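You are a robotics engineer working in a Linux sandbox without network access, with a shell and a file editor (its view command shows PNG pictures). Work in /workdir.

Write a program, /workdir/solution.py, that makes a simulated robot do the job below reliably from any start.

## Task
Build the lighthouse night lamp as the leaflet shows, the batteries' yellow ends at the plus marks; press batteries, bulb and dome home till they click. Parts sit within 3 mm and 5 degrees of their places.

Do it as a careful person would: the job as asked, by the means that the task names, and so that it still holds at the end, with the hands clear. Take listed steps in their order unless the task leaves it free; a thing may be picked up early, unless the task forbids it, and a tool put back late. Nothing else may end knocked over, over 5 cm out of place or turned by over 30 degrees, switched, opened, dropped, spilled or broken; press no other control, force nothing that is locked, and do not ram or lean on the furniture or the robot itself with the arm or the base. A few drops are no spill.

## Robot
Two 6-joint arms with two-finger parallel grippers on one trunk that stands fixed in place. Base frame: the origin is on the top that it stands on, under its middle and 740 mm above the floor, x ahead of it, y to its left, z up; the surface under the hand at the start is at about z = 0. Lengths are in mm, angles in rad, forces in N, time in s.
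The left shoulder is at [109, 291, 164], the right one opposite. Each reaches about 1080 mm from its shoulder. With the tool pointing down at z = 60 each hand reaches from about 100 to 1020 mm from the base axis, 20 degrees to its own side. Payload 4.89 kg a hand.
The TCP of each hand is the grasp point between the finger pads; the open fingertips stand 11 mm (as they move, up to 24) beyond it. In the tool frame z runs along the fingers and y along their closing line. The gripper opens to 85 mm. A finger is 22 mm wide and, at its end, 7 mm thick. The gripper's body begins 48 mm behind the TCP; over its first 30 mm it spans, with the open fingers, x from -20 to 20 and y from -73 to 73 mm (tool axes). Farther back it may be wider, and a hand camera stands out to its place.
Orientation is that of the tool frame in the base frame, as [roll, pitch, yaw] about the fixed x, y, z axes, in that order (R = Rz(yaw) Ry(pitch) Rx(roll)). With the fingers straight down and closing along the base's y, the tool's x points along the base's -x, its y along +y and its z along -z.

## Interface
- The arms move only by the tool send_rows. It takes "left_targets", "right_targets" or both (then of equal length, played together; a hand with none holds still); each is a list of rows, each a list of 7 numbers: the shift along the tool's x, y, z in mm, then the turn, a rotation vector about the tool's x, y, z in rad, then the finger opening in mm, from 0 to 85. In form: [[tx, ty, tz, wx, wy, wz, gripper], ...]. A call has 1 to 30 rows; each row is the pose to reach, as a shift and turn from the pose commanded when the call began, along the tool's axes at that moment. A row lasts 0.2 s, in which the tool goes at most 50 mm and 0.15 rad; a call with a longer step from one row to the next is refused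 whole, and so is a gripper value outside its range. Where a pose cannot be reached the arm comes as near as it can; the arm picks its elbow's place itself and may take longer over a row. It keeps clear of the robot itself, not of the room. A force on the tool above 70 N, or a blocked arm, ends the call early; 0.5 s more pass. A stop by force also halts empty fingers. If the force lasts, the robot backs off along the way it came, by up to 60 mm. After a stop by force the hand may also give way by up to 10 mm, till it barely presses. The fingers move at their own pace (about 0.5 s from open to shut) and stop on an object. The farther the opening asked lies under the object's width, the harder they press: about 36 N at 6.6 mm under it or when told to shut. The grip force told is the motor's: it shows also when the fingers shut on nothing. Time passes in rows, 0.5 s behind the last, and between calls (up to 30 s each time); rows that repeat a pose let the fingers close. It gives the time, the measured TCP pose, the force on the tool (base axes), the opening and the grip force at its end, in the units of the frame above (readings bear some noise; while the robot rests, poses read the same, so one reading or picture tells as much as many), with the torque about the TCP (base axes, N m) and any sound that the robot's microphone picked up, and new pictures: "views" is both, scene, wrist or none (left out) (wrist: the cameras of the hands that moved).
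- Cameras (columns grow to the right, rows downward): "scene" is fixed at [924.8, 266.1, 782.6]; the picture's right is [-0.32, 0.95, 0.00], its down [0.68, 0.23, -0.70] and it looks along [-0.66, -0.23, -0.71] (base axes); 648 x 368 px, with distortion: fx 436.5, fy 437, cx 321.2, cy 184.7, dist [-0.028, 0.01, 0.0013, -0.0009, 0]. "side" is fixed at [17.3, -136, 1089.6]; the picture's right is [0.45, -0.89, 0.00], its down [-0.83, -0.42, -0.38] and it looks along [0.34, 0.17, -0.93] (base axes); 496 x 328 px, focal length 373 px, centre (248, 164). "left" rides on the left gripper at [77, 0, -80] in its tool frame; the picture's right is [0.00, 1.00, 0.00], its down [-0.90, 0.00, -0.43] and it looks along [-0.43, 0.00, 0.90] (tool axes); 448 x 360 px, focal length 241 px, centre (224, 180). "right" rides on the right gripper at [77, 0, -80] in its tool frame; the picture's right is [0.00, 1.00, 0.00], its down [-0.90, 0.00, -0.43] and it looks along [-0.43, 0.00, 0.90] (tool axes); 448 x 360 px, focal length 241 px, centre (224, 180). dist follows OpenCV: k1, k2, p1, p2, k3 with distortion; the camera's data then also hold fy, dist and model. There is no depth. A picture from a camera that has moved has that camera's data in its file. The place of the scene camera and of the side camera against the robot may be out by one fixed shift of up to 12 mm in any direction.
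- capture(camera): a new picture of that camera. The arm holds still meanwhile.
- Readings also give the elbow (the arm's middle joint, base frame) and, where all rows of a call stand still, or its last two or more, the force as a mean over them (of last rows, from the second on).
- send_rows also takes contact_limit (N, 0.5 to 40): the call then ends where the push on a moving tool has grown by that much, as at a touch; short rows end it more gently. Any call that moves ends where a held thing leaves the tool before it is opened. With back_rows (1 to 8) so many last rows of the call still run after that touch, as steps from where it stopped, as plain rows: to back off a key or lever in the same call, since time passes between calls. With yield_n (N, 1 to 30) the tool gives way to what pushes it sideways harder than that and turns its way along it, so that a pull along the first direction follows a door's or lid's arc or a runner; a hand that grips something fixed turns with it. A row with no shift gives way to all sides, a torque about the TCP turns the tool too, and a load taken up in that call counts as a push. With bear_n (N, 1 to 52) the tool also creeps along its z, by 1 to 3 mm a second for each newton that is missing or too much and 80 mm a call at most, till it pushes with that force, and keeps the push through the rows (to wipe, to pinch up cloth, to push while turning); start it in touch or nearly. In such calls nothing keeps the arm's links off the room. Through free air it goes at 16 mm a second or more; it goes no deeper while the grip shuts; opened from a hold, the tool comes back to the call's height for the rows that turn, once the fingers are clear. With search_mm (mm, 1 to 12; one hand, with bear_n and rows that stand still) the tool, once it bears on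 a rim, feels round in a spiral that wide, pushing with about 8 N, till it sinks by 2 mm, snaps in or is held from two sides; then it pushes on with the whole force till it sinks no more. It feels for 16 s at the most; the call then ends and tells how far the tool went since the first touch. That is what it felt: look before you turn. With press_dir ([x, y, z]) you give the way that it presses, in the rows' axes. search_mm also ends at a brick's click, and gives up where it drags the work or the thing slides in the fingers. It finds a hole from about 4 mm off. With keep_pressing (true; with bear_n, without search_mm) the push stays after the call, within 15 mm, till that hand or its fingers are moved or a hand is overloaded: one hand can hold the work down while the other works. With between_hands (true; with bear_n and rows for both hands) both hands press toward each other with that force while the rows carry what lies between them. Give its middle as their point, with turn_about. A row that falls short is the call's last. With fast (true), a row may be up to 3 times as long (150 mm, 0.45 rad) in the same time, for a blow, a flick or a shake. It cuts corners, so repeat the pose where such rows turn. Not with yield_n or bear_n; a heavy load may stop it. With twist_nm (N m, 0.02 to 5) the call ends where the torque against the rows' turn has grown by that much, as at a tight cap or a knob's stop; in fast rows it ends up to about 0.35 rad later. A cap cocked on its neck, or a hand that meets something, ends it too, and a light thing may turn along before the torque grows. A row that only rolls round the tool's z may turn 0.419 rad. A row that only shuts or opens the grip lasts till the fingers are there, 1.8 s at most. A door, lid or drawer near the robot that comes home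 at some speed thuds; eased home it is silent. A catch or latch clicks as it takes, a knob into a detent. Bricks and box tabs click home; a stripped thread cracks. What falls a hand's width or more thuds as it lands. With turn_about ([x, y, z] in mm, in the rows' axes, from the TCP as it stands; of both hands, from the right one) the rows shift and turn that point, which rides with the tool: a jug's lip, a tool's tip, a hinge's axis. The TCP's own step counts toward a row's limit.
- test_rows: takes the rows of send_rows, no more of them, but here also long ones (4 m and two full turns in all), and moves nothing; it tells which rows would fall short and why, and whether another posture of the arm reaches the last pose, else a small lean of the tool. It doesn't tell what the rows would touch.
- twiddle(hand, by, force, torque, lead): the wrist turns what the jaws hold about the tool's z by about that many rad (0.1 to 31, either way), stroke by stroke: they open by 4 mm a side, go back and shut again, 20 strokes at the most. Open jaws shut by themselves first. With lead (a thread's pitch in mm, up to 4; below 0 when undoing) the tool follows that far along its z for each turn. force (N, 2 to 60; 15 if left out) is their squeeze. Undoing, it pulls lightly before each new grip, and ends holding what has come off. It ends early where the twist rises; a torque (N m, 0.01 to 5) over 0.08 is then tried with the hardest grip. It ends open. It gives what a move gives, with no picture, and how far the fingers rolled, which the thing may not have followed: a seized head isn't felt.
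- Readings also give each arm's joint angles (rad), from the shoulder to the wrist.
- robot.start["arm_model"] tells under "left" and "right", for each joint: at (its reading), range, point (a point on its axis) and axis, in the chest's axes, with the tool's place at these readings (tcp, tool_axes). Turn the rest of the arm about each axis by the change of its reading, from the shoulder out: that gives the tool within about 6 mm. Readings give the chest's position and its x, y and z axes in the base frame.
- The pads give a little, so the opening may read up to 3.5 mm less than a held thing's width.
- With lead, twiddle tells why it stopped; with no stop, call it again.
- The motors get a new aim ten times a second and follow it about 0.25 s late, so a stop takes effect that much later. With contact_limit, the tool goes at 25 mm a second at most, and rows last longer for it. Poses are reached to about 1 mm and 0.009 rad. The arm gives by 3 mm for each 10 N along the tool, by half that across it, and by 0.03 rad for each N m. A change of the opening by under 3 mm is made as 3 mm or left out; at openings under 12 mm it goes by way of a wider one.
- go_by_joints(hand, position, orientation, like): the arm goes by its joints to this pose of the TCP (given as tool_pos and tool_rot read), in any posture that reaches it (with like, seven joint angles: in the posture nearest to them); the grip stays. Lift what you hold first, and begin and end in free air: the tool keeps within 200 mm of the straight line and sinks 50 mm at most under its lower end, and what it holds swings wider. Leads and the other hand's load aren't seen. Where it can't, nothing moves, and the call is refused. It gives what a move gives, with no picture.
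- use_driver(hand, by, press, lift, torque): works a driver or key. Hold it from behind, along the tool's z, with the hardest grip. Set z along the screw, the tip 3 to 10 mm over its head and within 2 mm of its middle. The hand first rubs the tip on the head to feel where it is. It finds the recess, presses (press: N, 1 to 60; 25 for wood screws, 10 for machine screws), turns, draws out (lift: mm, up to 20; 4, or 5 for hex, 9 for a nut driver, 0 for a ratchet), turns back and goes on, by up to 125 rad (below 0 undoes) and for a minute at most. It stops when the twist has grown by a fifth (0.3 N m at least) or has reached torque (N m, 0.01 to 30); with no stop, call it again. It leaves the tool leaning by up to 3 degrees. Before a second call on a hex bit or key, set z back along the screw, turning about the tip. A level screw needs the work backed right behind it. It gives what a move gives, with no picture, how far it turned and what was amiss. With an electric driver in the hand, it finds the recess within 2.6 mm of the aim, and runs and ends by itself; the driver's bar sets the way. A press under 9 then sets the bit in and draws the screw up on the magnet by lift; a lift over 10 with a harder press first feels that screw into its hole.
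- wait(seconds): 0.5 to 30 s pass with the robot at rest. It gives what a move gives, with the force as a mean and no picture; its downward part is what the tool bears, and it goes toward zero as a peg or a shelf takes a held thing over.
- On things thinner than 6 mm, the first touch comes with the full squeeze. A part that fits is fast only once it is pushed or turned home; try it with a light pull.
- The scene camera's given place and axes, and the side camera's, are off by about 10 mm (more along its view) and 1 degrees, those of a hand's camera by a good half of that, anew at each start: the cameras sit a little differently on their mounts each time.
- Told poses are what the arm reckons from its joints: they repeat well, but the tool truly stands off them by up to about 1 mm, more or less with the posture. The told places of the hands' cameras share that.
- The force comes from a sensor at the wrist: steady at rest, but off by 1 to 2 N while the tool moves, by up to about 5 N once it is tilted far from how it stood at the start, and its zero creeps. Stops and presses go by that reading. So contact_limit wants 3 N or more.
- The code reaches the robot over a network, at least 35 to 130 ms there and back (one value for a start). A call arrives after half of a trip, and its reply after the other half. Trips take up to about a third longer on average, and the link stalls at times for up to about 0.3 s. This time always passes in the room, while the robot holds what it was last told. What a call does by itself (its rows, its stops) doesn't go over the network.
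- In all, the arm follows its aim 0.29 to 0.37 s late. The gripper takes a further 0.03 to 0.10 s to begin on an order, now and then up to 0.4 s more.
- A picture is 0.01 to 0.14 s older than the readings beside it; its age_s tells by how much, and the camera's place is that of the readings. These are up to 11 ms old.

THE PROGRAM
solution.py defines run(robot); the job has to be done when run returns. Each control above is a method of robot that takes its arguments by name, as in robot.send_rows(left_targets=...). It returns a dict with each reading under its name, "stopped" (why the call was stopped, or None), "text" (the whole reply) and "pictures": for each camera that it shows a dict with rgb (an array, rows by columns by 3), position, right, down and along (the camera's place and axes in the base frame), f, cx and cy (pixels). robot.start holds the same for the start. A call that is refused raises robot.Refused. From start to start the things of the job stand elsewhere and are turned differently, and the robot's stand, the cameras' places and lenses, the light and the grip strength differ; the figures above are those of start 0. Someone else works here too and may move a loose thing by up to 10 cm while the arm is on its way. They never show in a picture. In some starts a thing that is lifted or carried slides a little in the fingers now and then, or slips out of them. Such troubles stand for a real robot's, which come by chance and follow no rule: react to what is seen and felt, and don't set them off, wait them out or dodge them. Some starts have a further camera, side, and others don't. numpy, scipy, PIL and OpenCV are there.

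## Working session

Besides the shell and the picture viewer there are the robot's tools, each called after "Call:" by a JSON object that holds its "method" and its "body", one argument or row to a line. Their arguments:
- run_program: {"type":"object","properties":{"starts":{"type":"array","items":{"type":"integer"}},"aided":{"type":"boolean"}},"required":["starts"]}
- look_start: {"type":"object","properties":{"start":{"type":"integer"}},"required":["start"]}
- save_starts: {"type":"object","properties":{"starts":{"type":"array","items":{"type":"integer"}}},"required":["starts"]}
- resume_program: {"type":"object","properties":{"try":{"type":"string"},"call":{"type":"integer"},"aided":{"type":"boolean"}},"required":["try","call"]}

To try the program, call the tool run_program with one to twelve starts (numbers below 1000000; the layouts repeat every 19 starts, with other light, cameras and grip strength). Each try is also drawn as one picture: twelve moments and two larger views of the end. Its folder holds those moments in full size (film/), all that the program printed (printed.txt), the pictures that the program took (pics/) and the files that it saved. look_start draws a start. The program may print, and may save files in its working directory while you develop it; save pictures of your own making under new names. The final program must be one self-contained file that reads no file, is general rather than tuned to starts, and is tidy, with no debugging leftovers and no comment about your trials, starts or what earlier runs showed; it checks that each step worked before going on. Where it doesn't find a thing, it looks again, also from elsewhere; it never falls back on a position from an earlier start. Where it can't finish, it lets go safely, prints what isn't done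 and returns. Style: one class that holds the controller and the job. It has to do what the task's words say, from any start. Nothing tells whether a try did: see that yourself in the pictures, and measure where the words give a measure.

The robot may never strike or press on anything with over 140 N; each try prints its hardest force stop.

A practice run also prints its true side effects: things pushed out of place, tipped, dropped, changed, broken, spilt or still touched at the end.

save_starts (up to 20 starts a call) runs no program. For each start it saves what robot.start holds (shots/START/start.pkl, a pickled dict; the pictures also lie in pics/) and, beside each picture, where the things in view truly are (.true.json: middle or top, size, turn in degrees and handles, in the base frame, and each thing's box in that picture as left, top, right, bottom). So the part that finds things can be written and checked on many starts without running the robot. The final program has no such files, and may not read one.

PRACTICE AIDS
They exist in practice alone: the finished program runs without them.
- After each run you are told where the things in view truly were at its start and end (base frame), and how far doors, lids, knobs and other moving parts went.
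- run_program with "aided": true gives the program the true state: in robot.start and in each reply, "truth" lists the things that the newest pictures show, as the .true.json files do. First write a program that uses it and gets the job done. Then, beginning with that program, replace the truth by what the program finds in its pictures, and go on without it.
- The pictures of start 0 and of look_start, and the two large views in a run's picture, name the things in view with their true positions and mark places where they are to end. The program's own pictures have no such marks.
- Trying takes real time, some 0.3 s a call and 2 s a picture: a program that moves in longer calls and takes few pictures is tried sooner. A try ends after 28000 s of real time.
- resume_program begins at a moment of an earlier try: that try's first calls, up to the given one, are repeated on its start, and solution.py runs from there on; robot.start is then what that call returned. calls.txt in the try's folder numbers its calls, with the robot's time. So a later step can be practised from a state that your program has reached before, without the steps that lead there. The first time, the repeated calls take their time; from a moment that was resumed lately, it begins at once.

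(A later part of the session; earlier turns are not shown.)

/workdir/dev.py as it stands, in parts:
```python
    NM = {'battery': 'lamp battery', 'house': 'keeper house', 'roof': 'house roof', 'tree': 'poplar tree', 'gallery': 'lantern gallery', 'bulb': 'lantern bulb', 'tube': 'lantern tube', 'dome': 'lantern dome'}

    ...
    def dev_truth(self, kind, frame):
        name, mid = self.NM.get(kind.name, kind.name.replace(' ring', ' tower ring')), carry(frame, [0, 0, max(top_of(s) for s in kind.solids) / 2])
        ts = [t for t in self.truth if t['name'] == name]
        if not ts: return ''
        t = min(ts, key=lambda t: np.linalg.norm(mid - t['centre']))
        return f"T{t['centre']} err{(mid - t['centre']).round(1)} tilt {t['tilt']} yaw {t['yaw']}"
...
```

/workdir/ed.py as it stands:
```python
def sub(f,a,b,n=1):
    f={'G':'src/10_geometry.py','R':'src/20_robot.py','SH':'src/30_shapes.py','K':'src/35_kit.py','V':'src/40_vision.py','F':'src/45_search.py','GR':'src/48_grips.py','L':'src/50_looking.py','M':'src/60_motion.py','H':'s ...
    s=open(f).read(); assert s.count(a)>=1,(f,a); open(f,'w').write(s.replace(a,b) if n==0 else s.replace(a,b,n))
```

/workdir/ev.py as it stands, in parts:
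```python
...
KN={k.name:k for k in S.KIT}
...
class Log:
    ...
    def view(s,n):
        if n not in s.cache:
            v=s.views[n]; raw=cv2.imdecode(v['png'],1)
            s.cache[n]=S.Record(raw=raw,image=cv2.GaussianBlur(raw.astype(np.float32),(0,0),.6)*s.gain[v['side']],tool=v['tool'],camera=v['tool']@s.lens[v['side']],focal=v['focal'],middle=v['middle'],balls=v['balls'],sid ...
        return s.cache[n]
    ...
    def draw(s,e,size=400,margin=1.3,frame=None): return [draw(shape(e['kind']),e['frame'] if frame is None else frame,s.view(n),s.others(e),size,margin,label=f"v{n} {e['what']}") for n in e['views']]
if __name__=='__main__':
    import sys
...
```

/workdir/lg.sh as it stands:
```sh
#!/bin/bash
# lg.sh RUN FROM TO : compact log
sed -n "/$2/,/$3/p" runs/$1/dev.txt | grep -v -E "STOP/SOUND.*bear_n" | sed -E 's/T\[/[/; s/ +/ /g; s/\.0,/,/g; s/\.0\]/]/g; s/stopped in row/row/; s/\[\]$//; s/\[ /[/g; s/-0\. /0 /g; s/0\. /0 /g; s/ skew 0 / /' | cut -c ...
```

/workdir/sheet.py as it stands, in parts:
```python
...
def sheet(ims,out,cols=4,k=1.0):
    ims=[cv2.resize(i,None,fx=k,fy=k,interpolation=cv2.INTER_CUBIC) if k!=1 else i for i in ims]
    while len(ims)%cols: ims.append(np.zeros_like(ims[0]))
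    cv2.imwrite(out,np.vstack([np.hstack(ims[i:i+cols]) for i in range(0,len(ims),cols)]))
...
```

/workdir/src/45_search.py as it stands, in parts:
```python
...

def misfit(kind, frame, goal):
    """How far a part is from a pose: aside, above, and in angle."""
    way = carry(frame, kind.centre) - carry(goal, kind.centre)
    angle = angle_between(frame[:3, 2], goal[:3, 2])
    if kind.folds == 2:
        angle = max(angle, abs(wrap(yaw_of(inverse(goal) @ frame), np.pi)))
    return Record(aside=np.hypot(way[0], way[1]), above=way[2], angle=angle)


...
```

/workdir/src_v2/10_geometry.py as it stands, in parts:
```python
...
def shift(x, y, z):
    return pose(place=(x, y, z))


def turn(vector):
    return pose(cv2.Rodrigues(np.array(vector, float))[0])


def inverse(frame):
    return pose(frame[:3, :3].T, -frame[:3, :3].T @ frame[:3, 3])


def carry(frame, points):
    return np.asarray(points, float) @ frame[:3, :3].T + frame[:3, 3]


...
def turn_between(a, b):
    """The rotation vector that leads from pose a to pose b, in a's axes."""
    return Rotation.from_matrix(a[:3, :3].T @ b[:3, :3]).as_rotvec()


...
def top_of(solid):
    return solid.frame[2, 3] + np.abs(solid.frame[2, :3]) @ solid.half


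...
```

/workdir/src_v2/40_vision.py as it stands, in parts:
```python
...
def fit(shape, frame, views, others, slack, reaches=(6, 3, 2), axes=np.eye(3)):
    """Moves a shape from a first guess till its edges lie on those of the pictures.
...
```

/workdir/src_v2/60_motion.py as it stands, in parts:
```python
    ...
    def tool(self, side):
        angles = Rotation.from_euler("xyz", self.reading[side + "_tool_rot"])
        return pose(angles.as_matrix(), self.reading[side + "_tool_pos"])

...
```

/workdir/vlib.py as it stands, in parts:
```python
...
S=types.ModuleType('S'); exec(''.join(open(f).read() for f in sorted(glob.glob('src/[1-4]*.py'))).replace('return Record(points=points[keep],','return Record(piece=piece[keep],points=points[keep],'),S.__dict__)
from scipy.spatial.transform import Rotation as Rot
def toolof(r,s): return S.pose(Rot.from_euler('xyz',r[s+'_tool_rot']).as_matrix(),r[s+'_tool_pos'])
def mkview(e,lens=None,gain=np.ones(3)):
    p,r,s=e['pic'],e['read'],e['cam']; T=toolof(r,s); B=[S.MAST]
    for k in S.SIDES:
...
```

View /workdir/v/a.png

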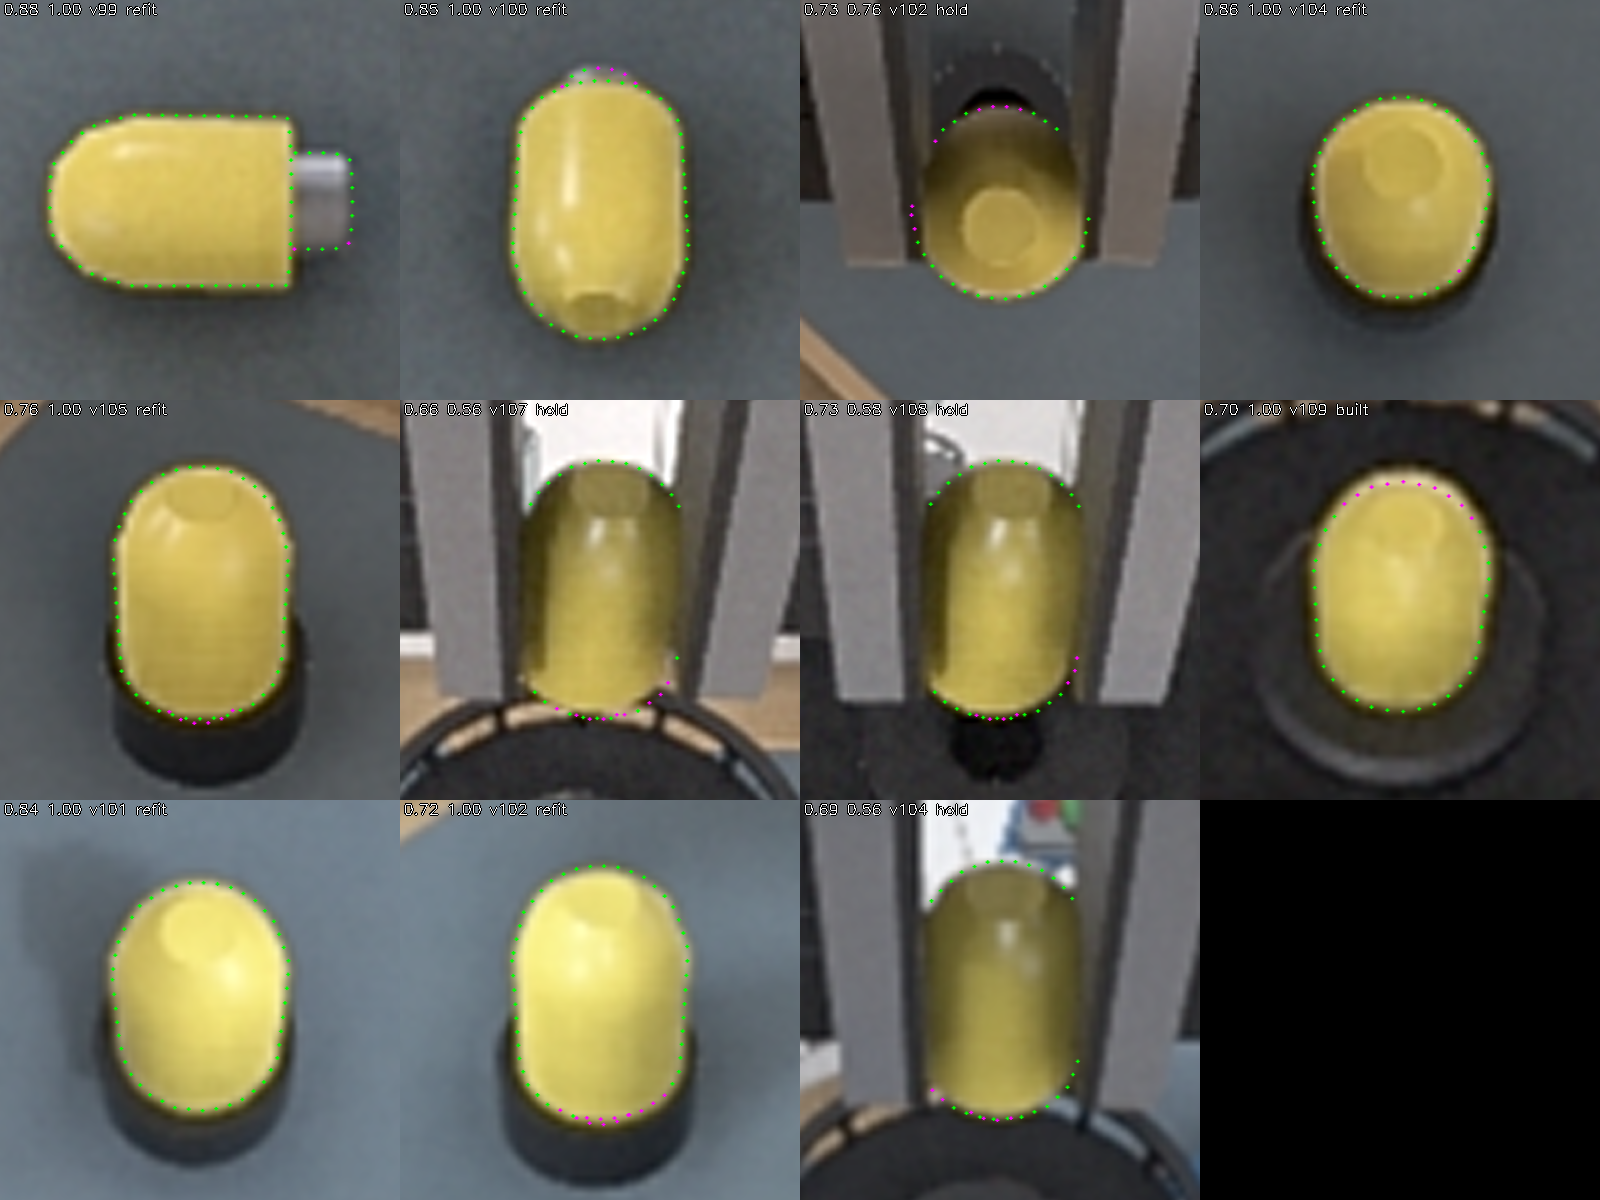

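```bash
cd /workdir && cat > holds.py <<'E'
from ev import *
import sys
NM = {'battery': 'lamp battery', 'house': 'keeper house', 'roof': 'house roof', 'tree': 'poplar tree', 'gallery': 'lantern gallery', 'bulb': 'lantern bulb', 'tube': 'lantern tube', 'dome': 'lantern dome'}
def tru(kind,frame,view):
    name=NM.get(kind.name,kind.name.replace(' ring',' tower ring')); mid=S.carry(frame,[0,0,max(S.top_of(s) for s in kind.solids)/2])
    ts=[t for t in view.truth if t['name']==name]
    if not ts: return None,mid
    return min(ts,key=lambda t:np.linalg.norm(mid-t['centre'])),mid
def holds(pat):
    for d in sorted(glob.glob('runs/'+pat)):
        d=d[5:]
        try: L=Log(d)
        except FileNotFoundError: continue
        first=None
        for e in L.events:
            if e['what']=='last': first=None
            if e['what']=='hold':
                v=L.view(e['views'][0])
                if first is None: first=S.inverse(v.tool)@e['start']
                yield d,L,e,v,KN[e['kind']],v.tool@first
if __name__=='__main__':
    np.set_printoptions(suppress=True,linewidth=200)
    n=0
    for d,L,e,v,k,f in holds(sys.argv[1]):
        t,mid=tru(k,f,v); n+=1
        if t is None: continue
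        off=np.array(t['centre'])-mid; tilt=np.degrees(np.arccos(np.clip(f[2,2],-1,1)))
        if np.linalg.norm(off)>2.3 or abs(tilt-t['tilt'])>3.5: print(d[4:],v.number,k.name[:10],'world',off.round(1),'tool',(off@v.tool[:3,:3]).round(1),'tilt',round(tilt),t['tilt'],'lean',round(np.degrees(np.arccos(-v.tool[2,2]))))
    print(n)
E
python3 holds.py '01[1-4]*'
```

```text
start13 17 battery world [-0.4 -0.7 -0.4] tool [-0.7 -0.4  0.4] tilt 90 0 lean 0
start13 18 battery world [ 0.1 -0.5 -0.6] tool [-0.5  0.1  0.6] tilt 90 0 lean 0
start13 23 battery world [ 1.8 -0.1 -0.2] tool [-1.8 -0.1  0.2] tilt 90 16 lean 0
start13 27 battery world [ 1.  -0.  -0.3] tool [-0.   1.   0.3] tilt 90 5 lean 0
start13 28 battery world [ 0.8 -0.2 -0.4] tool [-0.1  0.8  0.4] tilt 90 5 lean 0
start13 33 house world [ 1.2  0.4 -3.9] tool [-0.4 -1.2  3.9] tilt 0 0 lean 0
start13 34 house world [ 0.6  0.8 -3.9] tool [-0.8 -0.6  3.9] tilt 0 0 lean 0
start2 17 battery world [0.5 0.7 0.3] tool [-0.7 -0.5 -0.3] tilt 90 0 lean 0
start2 18 battery world [0.5 0.7 0.1] tool [-0.7 -0.5 -0.1] tilt 90 0 lean 0
start2 22 battery world [-0.   0.6 -0.5] tool [-0.8  0.   0.1] tilt 90 31 lean 30
start2 23 battery world [0.1 0.5 0.3] tool [-0.3 -0.1 -0.5] tilt 90 31 lean 30
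start19 17 battery world [-1.  -0.5 -0.1] tool [-0.5 -1.   0.1] tilt 90 0 lean 0
start19 18 battery world [-0.4 -0.6  0.1] tool [-0.6 -0.4 -0.1] tilt 90 0 lean 0
start19 23 battery world [ 0.6 -0.1 -0.3] tool [-0.1  0.6  0.3] tilt 90 1 lean 0
start19 27 battery world [-0.3 -0.5  0.3] tool [ 0.5  0.3 -0.3] tilt 90 0 lean 0
start19 28 battery world [ 0.4  0.2 -0.4] tool [-0.2 -0.4  0.4] tilt 90 0 lean 0
start20 17 battery world [ 0.1  0.5 -0.1] tool [-0.5 -0.1  0.1] tilt 90 0 lean 0
start20 18 battery world [ 0.6  0.6 -0.2] tool [-0.6 -0.6  0.2] tilt 90 1 lean 0
start20 23 battery world [-0.3 -0.4 -0.6] tool [-0.4 -0.3  0.6] tilt 90 0 lean 0
start20 24 battery world [ 0.3 -0.5 -0.2] tool [-0.5  0.3  0.2] tilt 90 0 lean 0
start20 56 tree world [-0.3  0.7 -2.3] tool [-0.6  0.3  2.3] tilt 0 0 lean 0
start20 98 gallery world [0.4 1.4 6.9] tool [ 1.4 -0.4 -6.9] tilt 0 0 lean 0
start20 99 gallery world [0.6 1.4 6.7] tool [ 0.5 -0.1 -6.8] tilt 8 8 lean 8
start20 194 bulb world [ 0.5 -0.5  2.5] tool [ 1.3  0.2 -2.2] tilt 90 111 lean 15
start21 20 battery world [ 1.1 -0.1  0.1] tool [ 0.1 -1.1 -0.1] tilt 90 158 lean 0
start21 21 battery world [ 1.   0.3 -0.1] tool [-0.3 -1.   0.1] tilt 90 158 lean 0
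start21 26 battery world [ 0.3  0.3 -0.1] tool [0.3 0.3 0.1] tilt 90 31 lean 0
start21 27 battery world [1.1 0.8 0.1] tool [ 0.8  1.1 -0.1] tilt 90 31 lean 0
start21 118 bulb world [ 0.6 -0.2  0.5] tool [ 0.3 -0.6 -0.5] tilt 0 4 lean 0
start21 119 bulb world [ 1.  -0.2  0.5] tool [ 0.5 -0.9 -0.5] tilt 8 4 lean 8
start21 123 bulb world [0.5 0.1 0.5] tool [-0.1 -0.5 -0.5] tilt 0 4 lean 0
start21 124 bulb world [ 1.5  0.6 -0.1] tool [-0.6 -1.5  0. ] tilt 9 5 lean 9
start21 129 bulb world [1.  0.  0.6] tool [-0.7 -0.6 -0.6] tilt 0 4 lean 0
start21 130 bulb world [0.8 0.8 0.3] tool [-1.1  0.  -0.5] tilt 8 4 lean 8
start21 139 bulb world [0.8 0.3 1.2] tool [ 0.2 -0.8 -1.2] tilt 0 7 lean 0
start21 140 bulb world [1.2 0.3 0.9] tool [ 0.5 -1.2 -0.8] tilt 10 4 lean 10
start21 159 bulb world [0.8 0.  0.1] tool [ 0.7  0.4 -0.1] tilt 0 4 lean 0
start30 17 battery world [0.4 0.4 0.3] tool [-0.4 -0.4 -0.3] tilt 90 1 lean 0
start30 18 battery world [0.3 0.1 0.1] tool [-0.2 -0.3 -0.1] tilt 90 1 lean 0
start30 23 battery world [-0.4 -0.1 -0.4] tool [0.1 0.4 0.4] tilt 90 0 lean 0
start30 24 battery world [ 0.8  0.2 -0.3] tool [-0.2 -0.8  0.3] tilt 90 0 lean 0
start30 30 house world [ 0.1  0.5 -5.2] tool [0.5 0.1 5.2] tilt 0 0 lean 0
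start30 31 house world [-0.3  0.6 -5.2] tool [ 0.6 -0.3  5.2] tilt 0 0 lean 0
start30 63 second wid world [ 2.   1.4 -7.3] tool [-0.4 -0.4  7.6] tilt 0 3 lean 15
start30 121 tube world [1.4 1.2 0.9] tool [-2.   0.4  0.1] tilt 0 174 lean 30
start30 125 tube world [0.3 0.2 0.2] tool [-0.3 -0.2 -0.2] tilt 0 180 lean 0
start30 126 tube world [0.  0.2 0.5] tool [-0.2  0.  -0.5] tilt 0 180 lean 0
start33 17 battery world [-0.3 -0.4  0.3] tool [ 0.4  0.3 -0.3] tilt 90 0 lean 0
start33 18 battery world [-0.6 -0.4 -0.3] tool [0.4 0.6 0.3] tilt 90 0 lean 1
start33 23 battery world [-0.5 -0.3 -0.5] tool [-0.4 -0.5  0.4] tilt 90 0 lean 15
start33 27 battery world [-0.7 -0.8  0.2] tool [ 0.8  0.7 -0.2] tilt 90 0 lean 0
start33 31 battery world [-0.  -0.1  0.2] tool [ 0.1  0.  -0.2] tilt 90 1 lean 0
start33 32 battery world [ 0.4 -0.6 -0.1] tool [ 0.6 -0.4  0.1] tilt 90 1 lean 0
start33 128 bulb world [ 0.1 -0.7  0.6] tool [-0.7 -0.1 -0.6] tilt 0 4 lean 0
start33 129 bulb world [ 0.  -0.6  0.1] tool [-0.5 -0.1 -0.2] tilt 5 9 lean 5
start33 130 bulb world [-0.1 -0.3 -0.1] tool [-0.2 -0.1  0. ] tilt 5 9 lean 5
start33 139 bulb world [-0.2  0.2  0.2] tool [-0.2 -0.1 -0.2] tilt 0 6 lean 0
start33 140 bulb world [-0.3 -0.3  0.1] tool [-0.2  0.4 -0.2] tilt 6 1 lean 6
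start33 149 bulb world [-0.2  0.   0.8] tool [-0.   0.2 -0.8] tilt 0 5 lean 0
start33 150 bulb world [-0.2  0.2 -0.4] tool [-0.2  0.2  0.3] tilt 9 3 lean 9
start35 17 battery world [ 0.4 -0.1  0.1] tool [ 0.1 -0.4 -0.1] tilt 90 0 lean 0
start35 18 battery world [0.8 0.1 0.3] tool [-0.1 -0.8 -0.3] tilt 90 1 lean 0
start35 23 battery world [-0.5  0.2  0. ] tool [-0.2  0.5 -0. ] tilt 90 0 lean 0
start35 24 battery world [0.  0.3 0.1] tool [-0.3 -0.  -0.1] tilt 90 0 lean 0
start35 96 bulb world [0.9 0.  1.1] tool [-1.2 -0.5 -0.5] tilt 90 96 lean 30
355
```

```bash
cd /workdir && ./lg.sh 014_start20 "PLACED narrowest" "PLACED gallery" 220; python3 ev.py 014_start20:97:98h:99h:100 014_start30:63h:30h 014_start20:56h >/dev/null
```

```text
678s v90 PLACED narrowest ring [349, 84, 137] err[-0.1 -0.5 0 ] tilt 0 yaw -92.0
689s v92 refit gallery sc 0.74 sh 2.0 rest None [294.8 -364.9 17.3] d [-0.5 -0.3 -0.7] tilt 0.9 yaw -4.6 [295, -365, 20] err[-0.2 0.1 -1.2] tilt 0 yaw 93.0
689s v92 plan gallery stage [300 -315. 9.] left cost 0.64 w 55.5/66 lean 1/0 [0 0 25.6]
705s v93 last gallery sc 0.77 sh 4.0 rest - [295. -365.1 17.4] d [0.2 -0.2 0.1] tilt 0.6 yaw 122.9 [295, -365, 20] err[0 -0.1 -1.1] tilt 0 yaw 93.0
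712s v93 gripped 56.0 55.5 [0 0.1 -0.1] [-0.5, 0.4, 0.2] 51.7
716s v94 hold sc 0.77 [0 0.1 0 ] [0.1 0.4 0 ] sh 0.98 w 56.0 [300, -315, 65] err[0.1 -0.3 -0.5] tilt 0 yaw 90.0
721s v94 felt -0.63 [0, -0.3, 0.7] row 14 
732s v96 refit gallery sc 0.79 sh 2.0 rest 0 [299.3 -315.3 18. ] d [0 0.3 0.6] tilt 0.0 yaw 118.2 [299, -315, 20] err[0.3 -0.3 -0.5] tilt 0 yaw 90.0
732s v96 plan gallery direct left cost 0.37 w 55.5/66 lean 0/0 [0 0 24.1]
742s v97 last gallery sc 0.75 sh 4.0 rest - [299.2 -315.3 18. ] d [0 0 -0.] tilt 0.0 yaw 117.6 [299, -315, 20] err[0.2 -0.3 -0.5] tilt 0 yaw 90.0
747s v97 gripped 56.0 55.5 [-0.5 0 0.5] [-0.3, 0.2, -0.1] 52.0
752s v98 hold sc 0.23 [-0.2 0 0.2] [0 -0.4 0 ] sh 0.95 w 55.6 SLID sc 0.39 [-0.9 0 2. ] [0 -7.9 0 ] [351, 85, 210] err[-0.4 -1.4 -6.9] tilt 0 yaw 120.0
752s v98 aim sc 0.81 sh 0.53 [0.36 0.29 0.07] -0.0
755s v99 hold sc 0.41 [-0.2 -0.1 -0.1] [0 0.2 0 ] sh 0.96 w 55.6 [351, 86, 184] err[-1.4 -2.5 -8.5] tilt 8 yaw 121.0
755s v99 aim sc 0.79 sh 0.93 [0.51 0.48 0.01] -0.0
761s v99 felt -2.88 [-0.3, -0.7, 0] 
761s v99 in at (0, 0) [349.3 84.3 149. ]
765s v100 built gallery sc 0.59 sh 1.0 rest - [349.3 83.9 158.2] d [0 -0.3 0.2] tilt 2.1 yaw -89.6 [351, 87, 162] err[-1.7 -3. -2.3] tilt 8 yaw 121.0
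765s v100 PLACED gallery [351, 87, 162] err[-1.7 -2.7 -2.5] tilt 8 yaw 121.0
```

View /workdir/v/a.png

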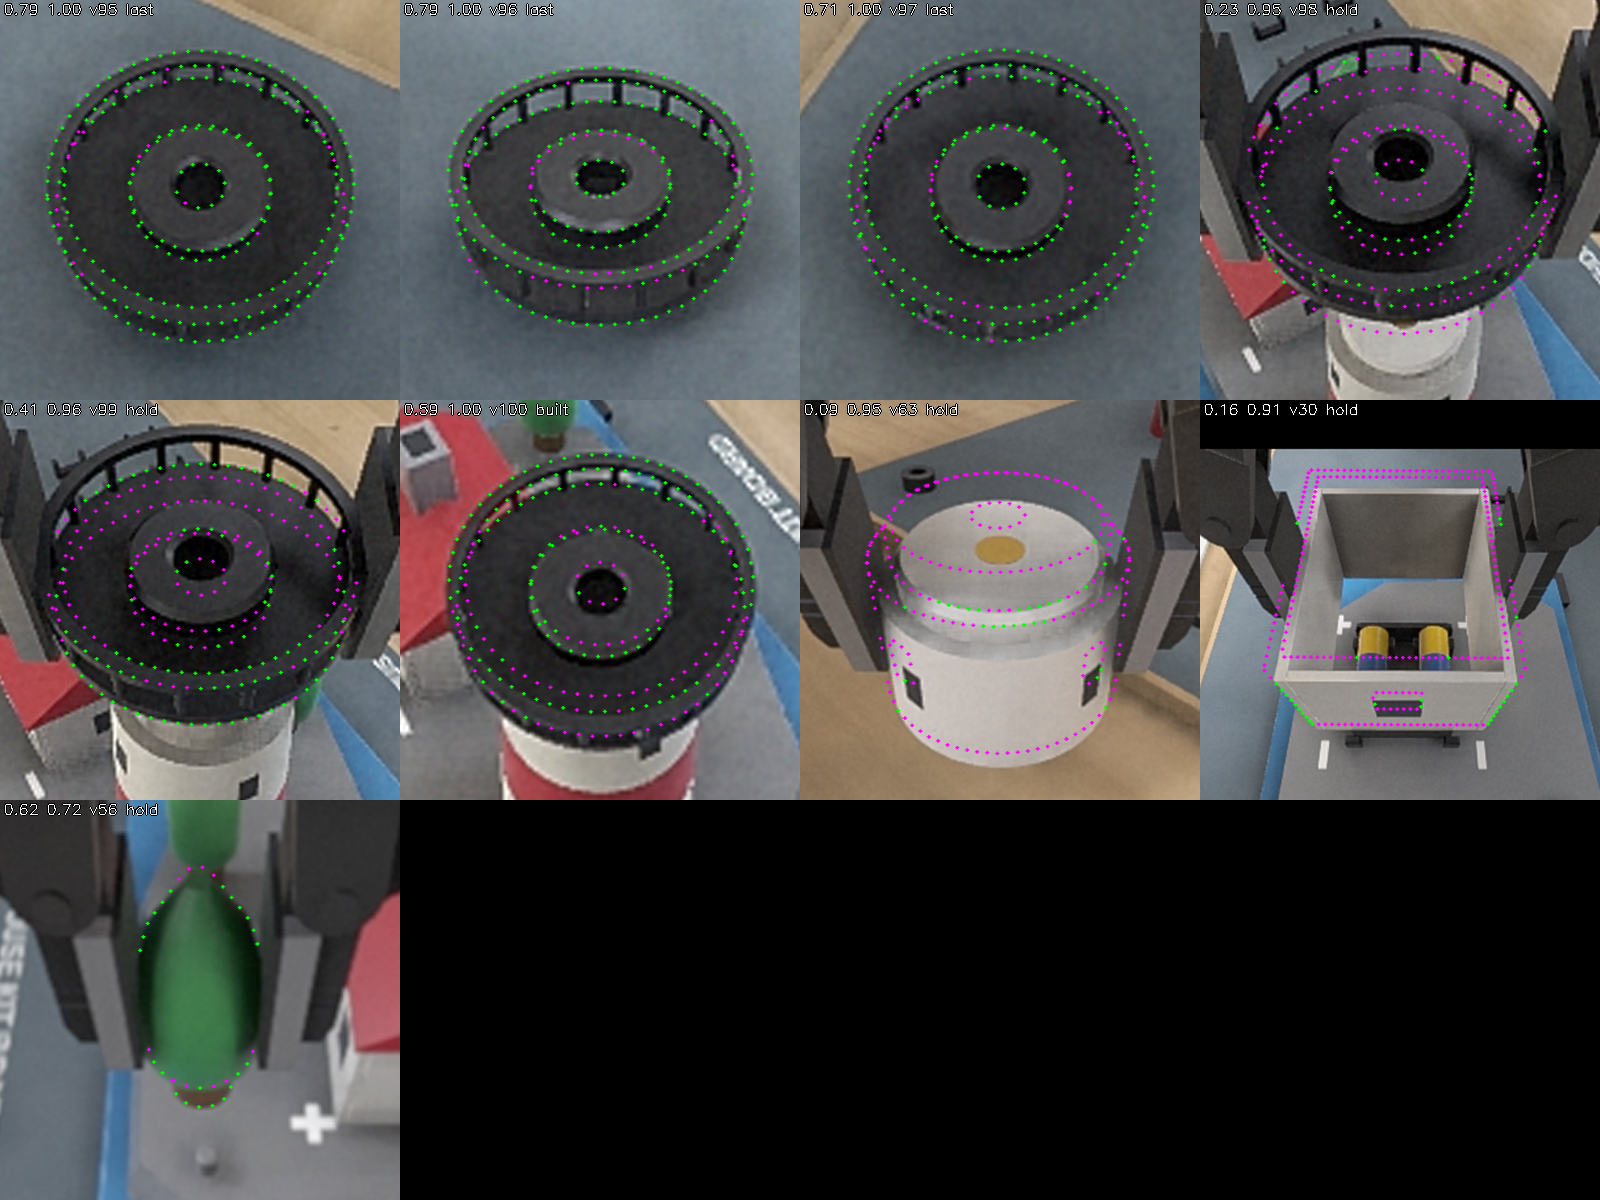

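```bash
cd /workdir && cat > tmp.py <<'E'
from ed import sub
sub('F','def misfit(','''def fit_in_hand(kind, frame, view):
    """Fits a held part: as it was gripped, else slid along the fingers, else shifted and tipped between them."""
    axes, middle = view.tool[:3, :3], carry(frame, kind.centre)
    roll = 0.08 if kind.folds == 4 and abs(axes[:, 2] @ frame[:3, 2]) > 0.95 else 0.01
    tiers = [(0.0, [(0, 0, 0)], [0.5, 0.3, 0.6, 0.01, 0.015, roll]),
             (0.1, [(0, along, 0) for along in range(-12, 13, 2)], [0.3, 0.3, 1.5, 0.01, 0.01, roll]),
             (0.22, itertools.product((0, 4, -4), (0, 6, -6), (0, 0.2, -0.2)), [1.5, 0.3, 2, 0.01, 0.08, roll])]
    best = None
    for margin, moves, slack in tiers:
        if best is None or best.score + margin < 0.85:
            starts = [shift(*(middle + axes @ (across, 0, along))) @ turn(axes[:, 1] * tilt) @ shift(*-middle) @ frame
                      for across, along, tilt in moves]
            found = max((fit(kind.shape, start, [view], [], slack, (4, 3, 2), axes) for start in starts), key=lambda f: f.score)
            if best is None or found.score > best.score + margin:
                best = Record(**vars(found), slid=best is not None)
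    return best


def misfit(''')
E
python3 tmp.py; cat > th.py <<'E'
from holds import *
from multiprocessing import Pool
np.set_printoptions(suppress=True,linewidth=200)
def job(d):
    out=[]; rng=np.random.default_rng(1); cnt={}
    for d,L,e,v,k,f in holds(d):
        cnt[k.name]=cnt.get(k.name,0)+1
        if cnt[k.name]>5: continue
        t,mid=tru(k,f,v)
        if t is None: continue
        for s in (0,rng.choice([-7,-4,3,5,8])):
            g=S.shift(*(-s*v.tool[:3,2]))@f
            r=S.fit_in_hand(k,g,v); m=tru(k,r.frame,v)[1]
            out.append((d[4:],v.number,k.name,s,r.score,r.shown,r.slid,(m-t['centre'])@v.tool[:3,:3],np.degrees(S.turn_between(f,r.frame)),np.linalg.norm(mid-t['centre'])))
    return out
if __name__=='__main__':
    R=sum(Pool(2).map(job,[d[5:] for d in sorted(glob.glob('runs/'+sys.argv[1]))]),[])
    for k in S.KIT:
        for z in (0,1):
            A=[r for r in R if r[2]==k.name and (r[3]!=0)==z]
            if A: E=np.array([r[7] for r in A]); print(k.name[:14].ljust(14),'slid' if z else 'none',len(A),'score min/med %.2f %.2f'%(min(r[4] for r in A),np.median([r[4] for r in A])),'nslid',sum(r[6] for r in A),'mean',E.mean(0).round(1),'sd',E.std(0).round(1))
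    for r in R:
        if abs(r[7][0])>1.8 or abs(r[7][2])>2.5 or np.linalg.norm(r[8])>4 or r[3]==0 and r[6]: print(*r[:4],'%.2f %.2f'%r[4:6],r[6],r[7].round(1),r[8].round(),round(r[9],1))
E
export OMP_NUM_THREADS=1 OPENBLAS_NUM_THREADS=1; time python3 th.py '014*'
```

```text
battery        none 26 score min/med 0.58 0.78 nslid 0 mean [0.3 0.1 0.1] sd [0.4 0.6 0.3]
battery        slid 26 score min/med 0.60 0.77 nslid 26 mean [0.1 0.1 0.3] sd [0.4 0.6 0.4]
house          none 12 score min/med 0.79 0.84 nslid 3 mean [0.1 0.2 0.5] sd [0.3 0.3 0.2]
house          slid 12 score min/med 0.79 0.84 nslid 10 mean [0.1 0.2 0.5] sd [0.3 0.3 0.2]
roof           none 12 score min/med 0.78 0.80 nslid 0 mean [-0.2 -0.   0.5] sd [0.4 0.4 0.4]
roof           slid 12 score min/med 0.80 0.80 nslid 12 mean [-0.3 -0.1  0.9] sd [0.4 0.4 0.3]
tree           none 26 score min/med 0.51 0.72 nslid 3 mean [ 0.2 -0.   0.1] sd [0.5 0.4 0.5]
tree           slid 26 score min/med 0.55 0.72 nslid 25 mean [ 0.  -0.   0.2] sd [0.5 0.4 0.6]
widest ring    none 12 score min/med 0.73 0.77 nslid 0 mean [-0.2 -0.1  0.6] sd [0.3 0.4 0.3]
widest ring    slid 12 score min/med 0.73 0.76 nslid 12 mean [-0.2 -0.1  0.6] sd [0.3 0.4 0.3]
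second widest  none 15 score min/med 0.57 0.73 nslid 1 mean [0.3 0.1 0.2] sd [0.4 0.3 0.3]
second widest  slid 15 score min/med 0.56 0.73 nslid 15 mean [0.2 0.1 0.3] sd [0.4 0.3 0.4]
second narrowe none 14 score min/med 0.64 0.75 nslid 0 mean [-0.4  0.   1.1] sd [0.6 0.5 0.3]
second narrowe slid 14 score min/med 0.64 0.75 nslid 13 mean [-0.3  0.   1.1] sd [0.6 0.5 0.3]
narrowest ring none 12 score min/med 0.56 0.67 nslid 0 mean [0.2 0.1 0.2] sd [0.4 0.3 0.3]
narrowest ring slid 12 score min/med 0.56 0.66 nslid 12 mean [0.1 0.1 0.3] sd [0.4 0.3 0.3]
gallery        none 16 score min/med 0.58 0.73 nslid 2 mean [-0.2  0.   0.5] sd [0.4 0.4 0.3]
gallery        slid 16 score min/med 0.58 0.73 nslid 15 mean [-0.2  0.   0.5] sd [0.4 0.4 0.4]
bulb           none 30 score min/med 0.42 0.68 nslid 1 mean [0.1 0.1 0.2] sd [0.9 0.4 1. ]
bulb           slid 30 score min/med 0.43 0.66 nslid 28 mean [0.1 0.1 0.4] sd [0.6 0.4 0.9]
tube           none 7 score min/med 0.59 0.71 nslid 1 mean [0.  0.1 0.2] sd [0.4 0.4 0.2]
tube           slid 7 score min/med 0.59 0.69 nslid 7 mean [-0.1  0.1  0.2] sd [0.4 0.4 0.2]
dome           none 6 score min/med 0.78 0.84 nslid 0 mean [-0.1  0.  -0.1] sd [0.4 0.3 0.3]
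dome           slid 6 score min/med 0.78 0.83 nslid 6 mean [-0.1  0.  -0.1] sd [0.4 0.4 0.3]
start19 35 house 0 0.84 0.91 True [-0.  -0.1  0.3] [-0. -0. -0.] 2.2
start20 52 tree 0 0.79 0.81 True [-0.8 -0.   2. ] [-0.  0. -0.] 0.9
start20 56 tree 0 0.72 0.77 True [ 0.8 -0.1  0.2] [-0. -0. -0.] 2.4
start20 57 tree 0 0.76 0.77 True [ 0.  -0.1  0.7] [-0. -0. -0.] 1.9
start20 98 gallery 0 0.69 0.93 True [-1.1  0.3  0.8] [0. 0. 0.] 7.0
start20 99 gallery 0 0.74 0.93 True [-0.3  0.1  0.8] [0. 0. 0.] 6.9
start30 30 house 0 0.79 0.92 True [-0.1 -0.1  0.4] [-0. -0. -0.] 5.2
start30 31 house 0 0.82 0.92 True [-0.3  0.4  0.4] [-0. -0. -0.] 5.2
start30 63 second widest ring 0 0.61 0.99 True [ 0.5  0.5 -0.5] [-1. -1.  2.] 7.7
start30 96 bulb 0 0.78 0.59 True [-3.9 -0.3  4.9] [ 0.  1. -0.] 0.8
start30 121 tube 0 0.73 0.78 True [ 0.2 -0.5 -0. ] [-1.  5. -0.] 2.0
start30 121 tube -7 0.74 0.78 True [ 0.2 -0.5 -0.1] [-1.  5. -0.] 2.0
start33 118 bulb -4 0.67 0.62 False [-0.4  0.3  2.9] [-0.  0. -0.] 0.6
real	0m22.303s
user	0m38.166s
sys	0m0.352s
```

```bash
cd /workdir && cat > tmp.py <<'E'
from ed import sub
sub('F','''    tiers = [(0.0, [(0, 0, 0)], [0.5, 0.3, 0.6, 0.01, 0.015, roll]),
             (0.1, [(0, along, 0) for along in range(-12, 13, 2)], [0.3, 0.3, 1.5, 0.01, 0.01, roll]),
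             (0.22, itertools.product((0, 4, -4), (0, 6, -6), (0, 0.2, -0.2)), [1.5, 0.3, 2, 0.01, 0.08, roll])]
    best = None
    for margin, moves, slack in tiers:
        if best is None or best.score + margin < 0.85:
            starts = [shift(*(middle + axes @ (across, 0, along))) @ turn(axes[:, 1] * tilt) @ shift(*-middle) @ frame
                      for across, along, tilt in moves]
            found = max((fit(kind.shape, start, [view], [], slack, (4, 3, 2), axes) for start in starts), key=lambda f: f.score)
            if best is None or found.score > best.score + margin:
                best = Record(**vars(found), slid=best is not None)
    return best
''','''    best = Record(**vars(fit(kind.shape, frame, [view], [], [0.5, 0.3, 0.6, 0.01, 0.015, roll], (4, 3, 2), axes)), slid=False)
    slides = [(0, along, 0) for along in range(-12, 13, 2)]
    upsets = itertools.product((0, 4, -4), (0, 6, -6), (0, 0.2, -0.2))
    for enough, margin, moves, slack in ((0.72, 0.1, slides, [0.3, 0.3, 1.5, 0.01, 0.01, roll]),
                                         (0.5, 0.2, upsets, [1.5, 0.3, 2, 0.01, 0.08, roll])):
        if best.score < enough:
            starts = [shift(*(middle + axes @ (across, 0, along))) @ turn(axes[:, 1] * tilt) @ shift(*-middle) @ frame
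                      for across, along, tilt in moves]
            found = max((fit(kind.shape, start, [view], [], slack, (4, 3, 2), axes) for start in starts),
                        key=lambda f: f.score - 0.012 * np.linalg.norm(carry(f.frame, kind.centre) - middle))
            if found.score > best.score + margin:
                best = Record(**vars(found), slid=True)
    return best
''')
E
python3 tmp.py; export OMP_NUM_THREADS=1 OPENBLAS_NUM_THREADS=1; sed -i 's/cnt\[k.name\]>5/cnt[k.name]>12/' th.py; python3 th.py '014*' | grep -E "^(bulb|tube|start)"; ./lg.sh 014_start19 "PLACED bulb" "XXX" 200
```

```text
bulb           none 58 score min/med 0.42 0.68 nslid 8 mean [-0.1  0.1  0.9] sd [1.5 0.4 1.9]
bulb           slid 58 score min/med 0.43 0.69 nslid 56 mean [-0.1  0.1  1. ] sd [1.3 0.4 1.7]
tube           none 7 score min/med 0.59 0.71 nslid 1 mean [0.  0.1 0.1] sd [0.4 0.4 0.2]
tube           slid 7 score min/med 0.59 0.69 nslid 7 mean [-0.1  0.1  0.2] sd [0.4 0.4 0.2]
start19 35 house 0 0.84 0.91 True [-0.  -0.1  0.3] [-0. -0. -0.] 2.2
start20 52 tree 0 0.79 0.81 True [-0.8 -0.   2. ] [-0.  0. -0.] 0.9
start20 56 tree 0 0.72 0.74 True [ 0.8 -0.1 -0.1] [-0. -0. -0.] 2.4
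start20 57 tree 0 0.76 0.77 True [ 0.  -0.1  0.7] [-0. -0. -0.] 1.9
start20 98 gallery 0 0.69 0.93 True [-1.1  0.3  0.8] [0. 0. 0.] 7.0
start20 99 gallery 0 0.74 0.93 True [-0.3  0.1  0.8] [0. 0. 0.] 6.9
start20 109 bulb 0 0.68 0.57 True [-3.5 -0.5  5.4] [ 0. -8.  0.] 0.5
start20 110 bulb -7 0.64 0.57 True [-3.8  0.5  6.6] [ 0. -1.  0.] 0.7
start20 112 bulb 0 0.61 0.56 True [-4.   0.3  5.7] [ 0. -1. -0.] 0.5
start20 112 bulb -7 0.62 0.56 True [-4.3  0.3  6. ] [ 0. -1. -0.] 0.5
start20 117 bulb 0 0.70 0.59 True [-3.3 -0.   5.6] [ 0. -1.  0.] 0.7
start20 118 bulb 0 0.71 0.59 True [-3.9  0.8  6.1] [ 0. -1. -0.] 0.8
start20 118 bulb -7 0.72 0.60 True [-4.1  0.8  6.5] [ 0. -1. -0.] 0.8
start20 119 bulb 0 0.71 0.59 True [-3.5  0.5  5.8] [ 0. -1. -0.] 0.9
start20 119 bulb -4 0.69 0.51 True [-2.5  0.5  4.8] [  0. -11.   0.] 0.9
start20 120 bulb 0 0.72 0.59 True [-4.3  0.2  6. ] [ 0. -1. -0.] 0.4
start20 120 bulb 3 0.69 0.59 True [-3.5  0.2  5. ] [ 0. -2. -0.] 0.4
start20 121 bulb 0 0.66 0.59 True [-4.3  0.8  6.2] [ 0. -1. -0.] 0.8
start21 106 bulb 0 0.75 0.56 False [ 2.1  0.  -0.2] [0. 0. 0.] 1.9
start21 118 bulb 0 0.83 0.58 True [0.  0.6 0.8] [-0. 10.  0.] 0.8
start21 118 bulb 3 0.84 0.58 True [ 0.9  0.6 -0.3] [-0. 11. -0.] 0.8
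start30 30 house 0 0.79 0.92 True [-0.1 -0.1  0.4] [-0. -0. -0.] 5.2
start30 31 house 0 0.82 0.92 True [-0.3  0.4  0.3] [-0.  0. -0.] 5.2
start30 63 second widest ring 0 0.61 0.99 True [ 0.5  0.5 -0.5] [-1. -1.  2.] 7.7
start30 121 tube 0 0.73 0.77 True [ 0.3 -0.4 -0.2] [-1.  5. -0.] 2.0
start30 121 tube -7 0.74 0.78 True [ 0.2 -0.5 -0.1] [-1.  5. -0.] 2.0
start35 117 bulb -4 0.64 0.66 False [-0.6  0.   2.8] [-0.  0. -0.] 0.4
874s v109 PLACED bulb [350, 84, 174] err[0.2 0.5 -1. ] tilt 0 yaw 40.0
885s v111 refit tube sc 0.77 sh 2.0 rest 0 [87.7 281.7 16. ] d [0 1.1 0 ] tilt 0.0 yaw -7.5 [87, 281, 16] err[0.7 0.7 0 ] tilt 0 yaw -94.0
885s v111 plan tube direct right cost 0.99 w 33/43 lean 0/0 [-1.7 -6.3 36.5]
891s v112 last tube sc 0.76 sh 4.0 rest - [87.6 281.7 15.9] d [-0.1 0 0 ] tilt 0.0 yaw -7.7 [87, 281, 16] err[0.6 0.7 0 ] tilt 0 yaw -94.0
898s v112 gripped 32.8 33 [0.3 0.1 -0.5] [-0.6, 0, 0.2] 33.9
905s v113 hold sc 0.59 [0.2 0.1 0.1] [-0.1 0 0 ] sh 0.82 w 32.8 [349, 83, 222] err[0.5 0.2 -0.1] tilt 0 yaw -116.0
905s v113 aim sc 0.60 sh 0.95 [0.79 0.41 -0.19] -0.0
908s v114 hold sc 0.67 [0.3 0.1 0.1] [-0.2 -0.1 0 ] sh 0.82 w 32.8 [350, 84, 191] err[0.6 0.5 -0.3] tilt 1 yaw -116.0
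908s v114 aim sc 0.56 sh 1.65 [0.81 0.53 -0.33] -0.0
914s v114 felt 4.87 [-0.3, -0.1, 0.7] row 10 
918s v114 felt 0.47 [0.3, 0.2, 1] row 12 
918s v114 in at (1, 0) [350 83.9 160.7]
922s v115 built tube sc 0.83 sh 0.9 rest - [350.2 83.6 176.8] d [0.3 -0.3 0.2] tilt 0.5 yaw -90.3 [350, 84, 177] err[0.2 -0.4 -0.2] tilt 0 yaw -116.0
922s v115 PLACED tube [350, 84, 177] err[0 -0.1 0 ] tilt 0 yaw -116.0
938s v117 refit dome sc 0.85 sh 2.0 rest 0 [124.9 -301.7 12. ] d [0.4 -0.1 0 ] tilt 0.0 yaw -3.4 [125, -302, 16] err[-0.1 0.3 0 ] tilt 0 yaw 68.0
938s v117 plan dome direct left cost 1.50 w 39/49 lean 15/15 [4.1 2.4 27.7]
945s v118 last dome sc 0.88 sh 4.0 rest - [124.9 -301.8 12. ] d [0 0 -0.] tilt 0.0 yaw -3.6 [125, -302, 16] err[-0.1 0.2 0 ] tilt 0 yaw 68.0
953s v118 gripped 38.8 39 [-0.4 0.2 0.8] [-1, -0.5, 0.7] 34.4
958s v119 hold sc 0.85 [-0.2 -0.2 -0.1] [0 0.2 0 ] sh 0.95 w 38.8 [348, 85, 247] err[0.2 0.7 0.3] tilt 0 yaw 116.0
958s v119 aim sc 0.66 sh 0.96 [-0.7 -0.31 -0.27] -0.0
961s v120 hold sc 0.78 [-0.3 -0.2 -0.2] [-0.1 0.1 0 ] sh 0.93 w 38.8 alt sc 0.83 [-1. -0.3 0.5] [-0.1 3.9 0 ] [349, 84, 218] err[0.3 -0.1 -0.4] tilt 0 yaw 117.0
961s v120 aim sc 0.65 sh 1.76 [-0.64 -0.59 -0.42] 0.0
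966s v120 felt 1.82 [-0.8, -0.1, 1.2] row 15 
966s v120 in at (0, 0) [349.2 83.5 187.8]
968s v120 pressed 12 [351.6 88.4 217. ] [-2.6, 1, 11.3] 38.8 
970s v120 pressed 22 [351.5 88.6 216.7] [-3.7, 1.3, 20.9] 38.8 
983s v122 refit dome sc 0.75 sh 0.4 rest 0 [341.9 92. 41. ] d [-7.3 8.5 -158.8] tilt 0.0 yaw -0.2 [350, 83, 205] err[-8.1 9. -160 ] tilt 0 yaw 117.0
983s v122 plan dome None
```

```bash
cd /workdir && cat > tmp.py <<'E'
from holds import *
ims=[]
for pat,ns in (('014_start20',(109,117,120)),('014_start21',(118,)),('014_start30',(96,)),('014_start33',(128,118)),('014_start35',(117,))):
    for d,L,e,v,k,f in holds(pat):
        if v.number in ns: ims.append(draw(k.shape,f,v,[],400,1.1,label=f'{d} {v.number}'))
sheet(ims,'v/a.png',4)
E
python3 tmp.py
```

```text
(no output)
```

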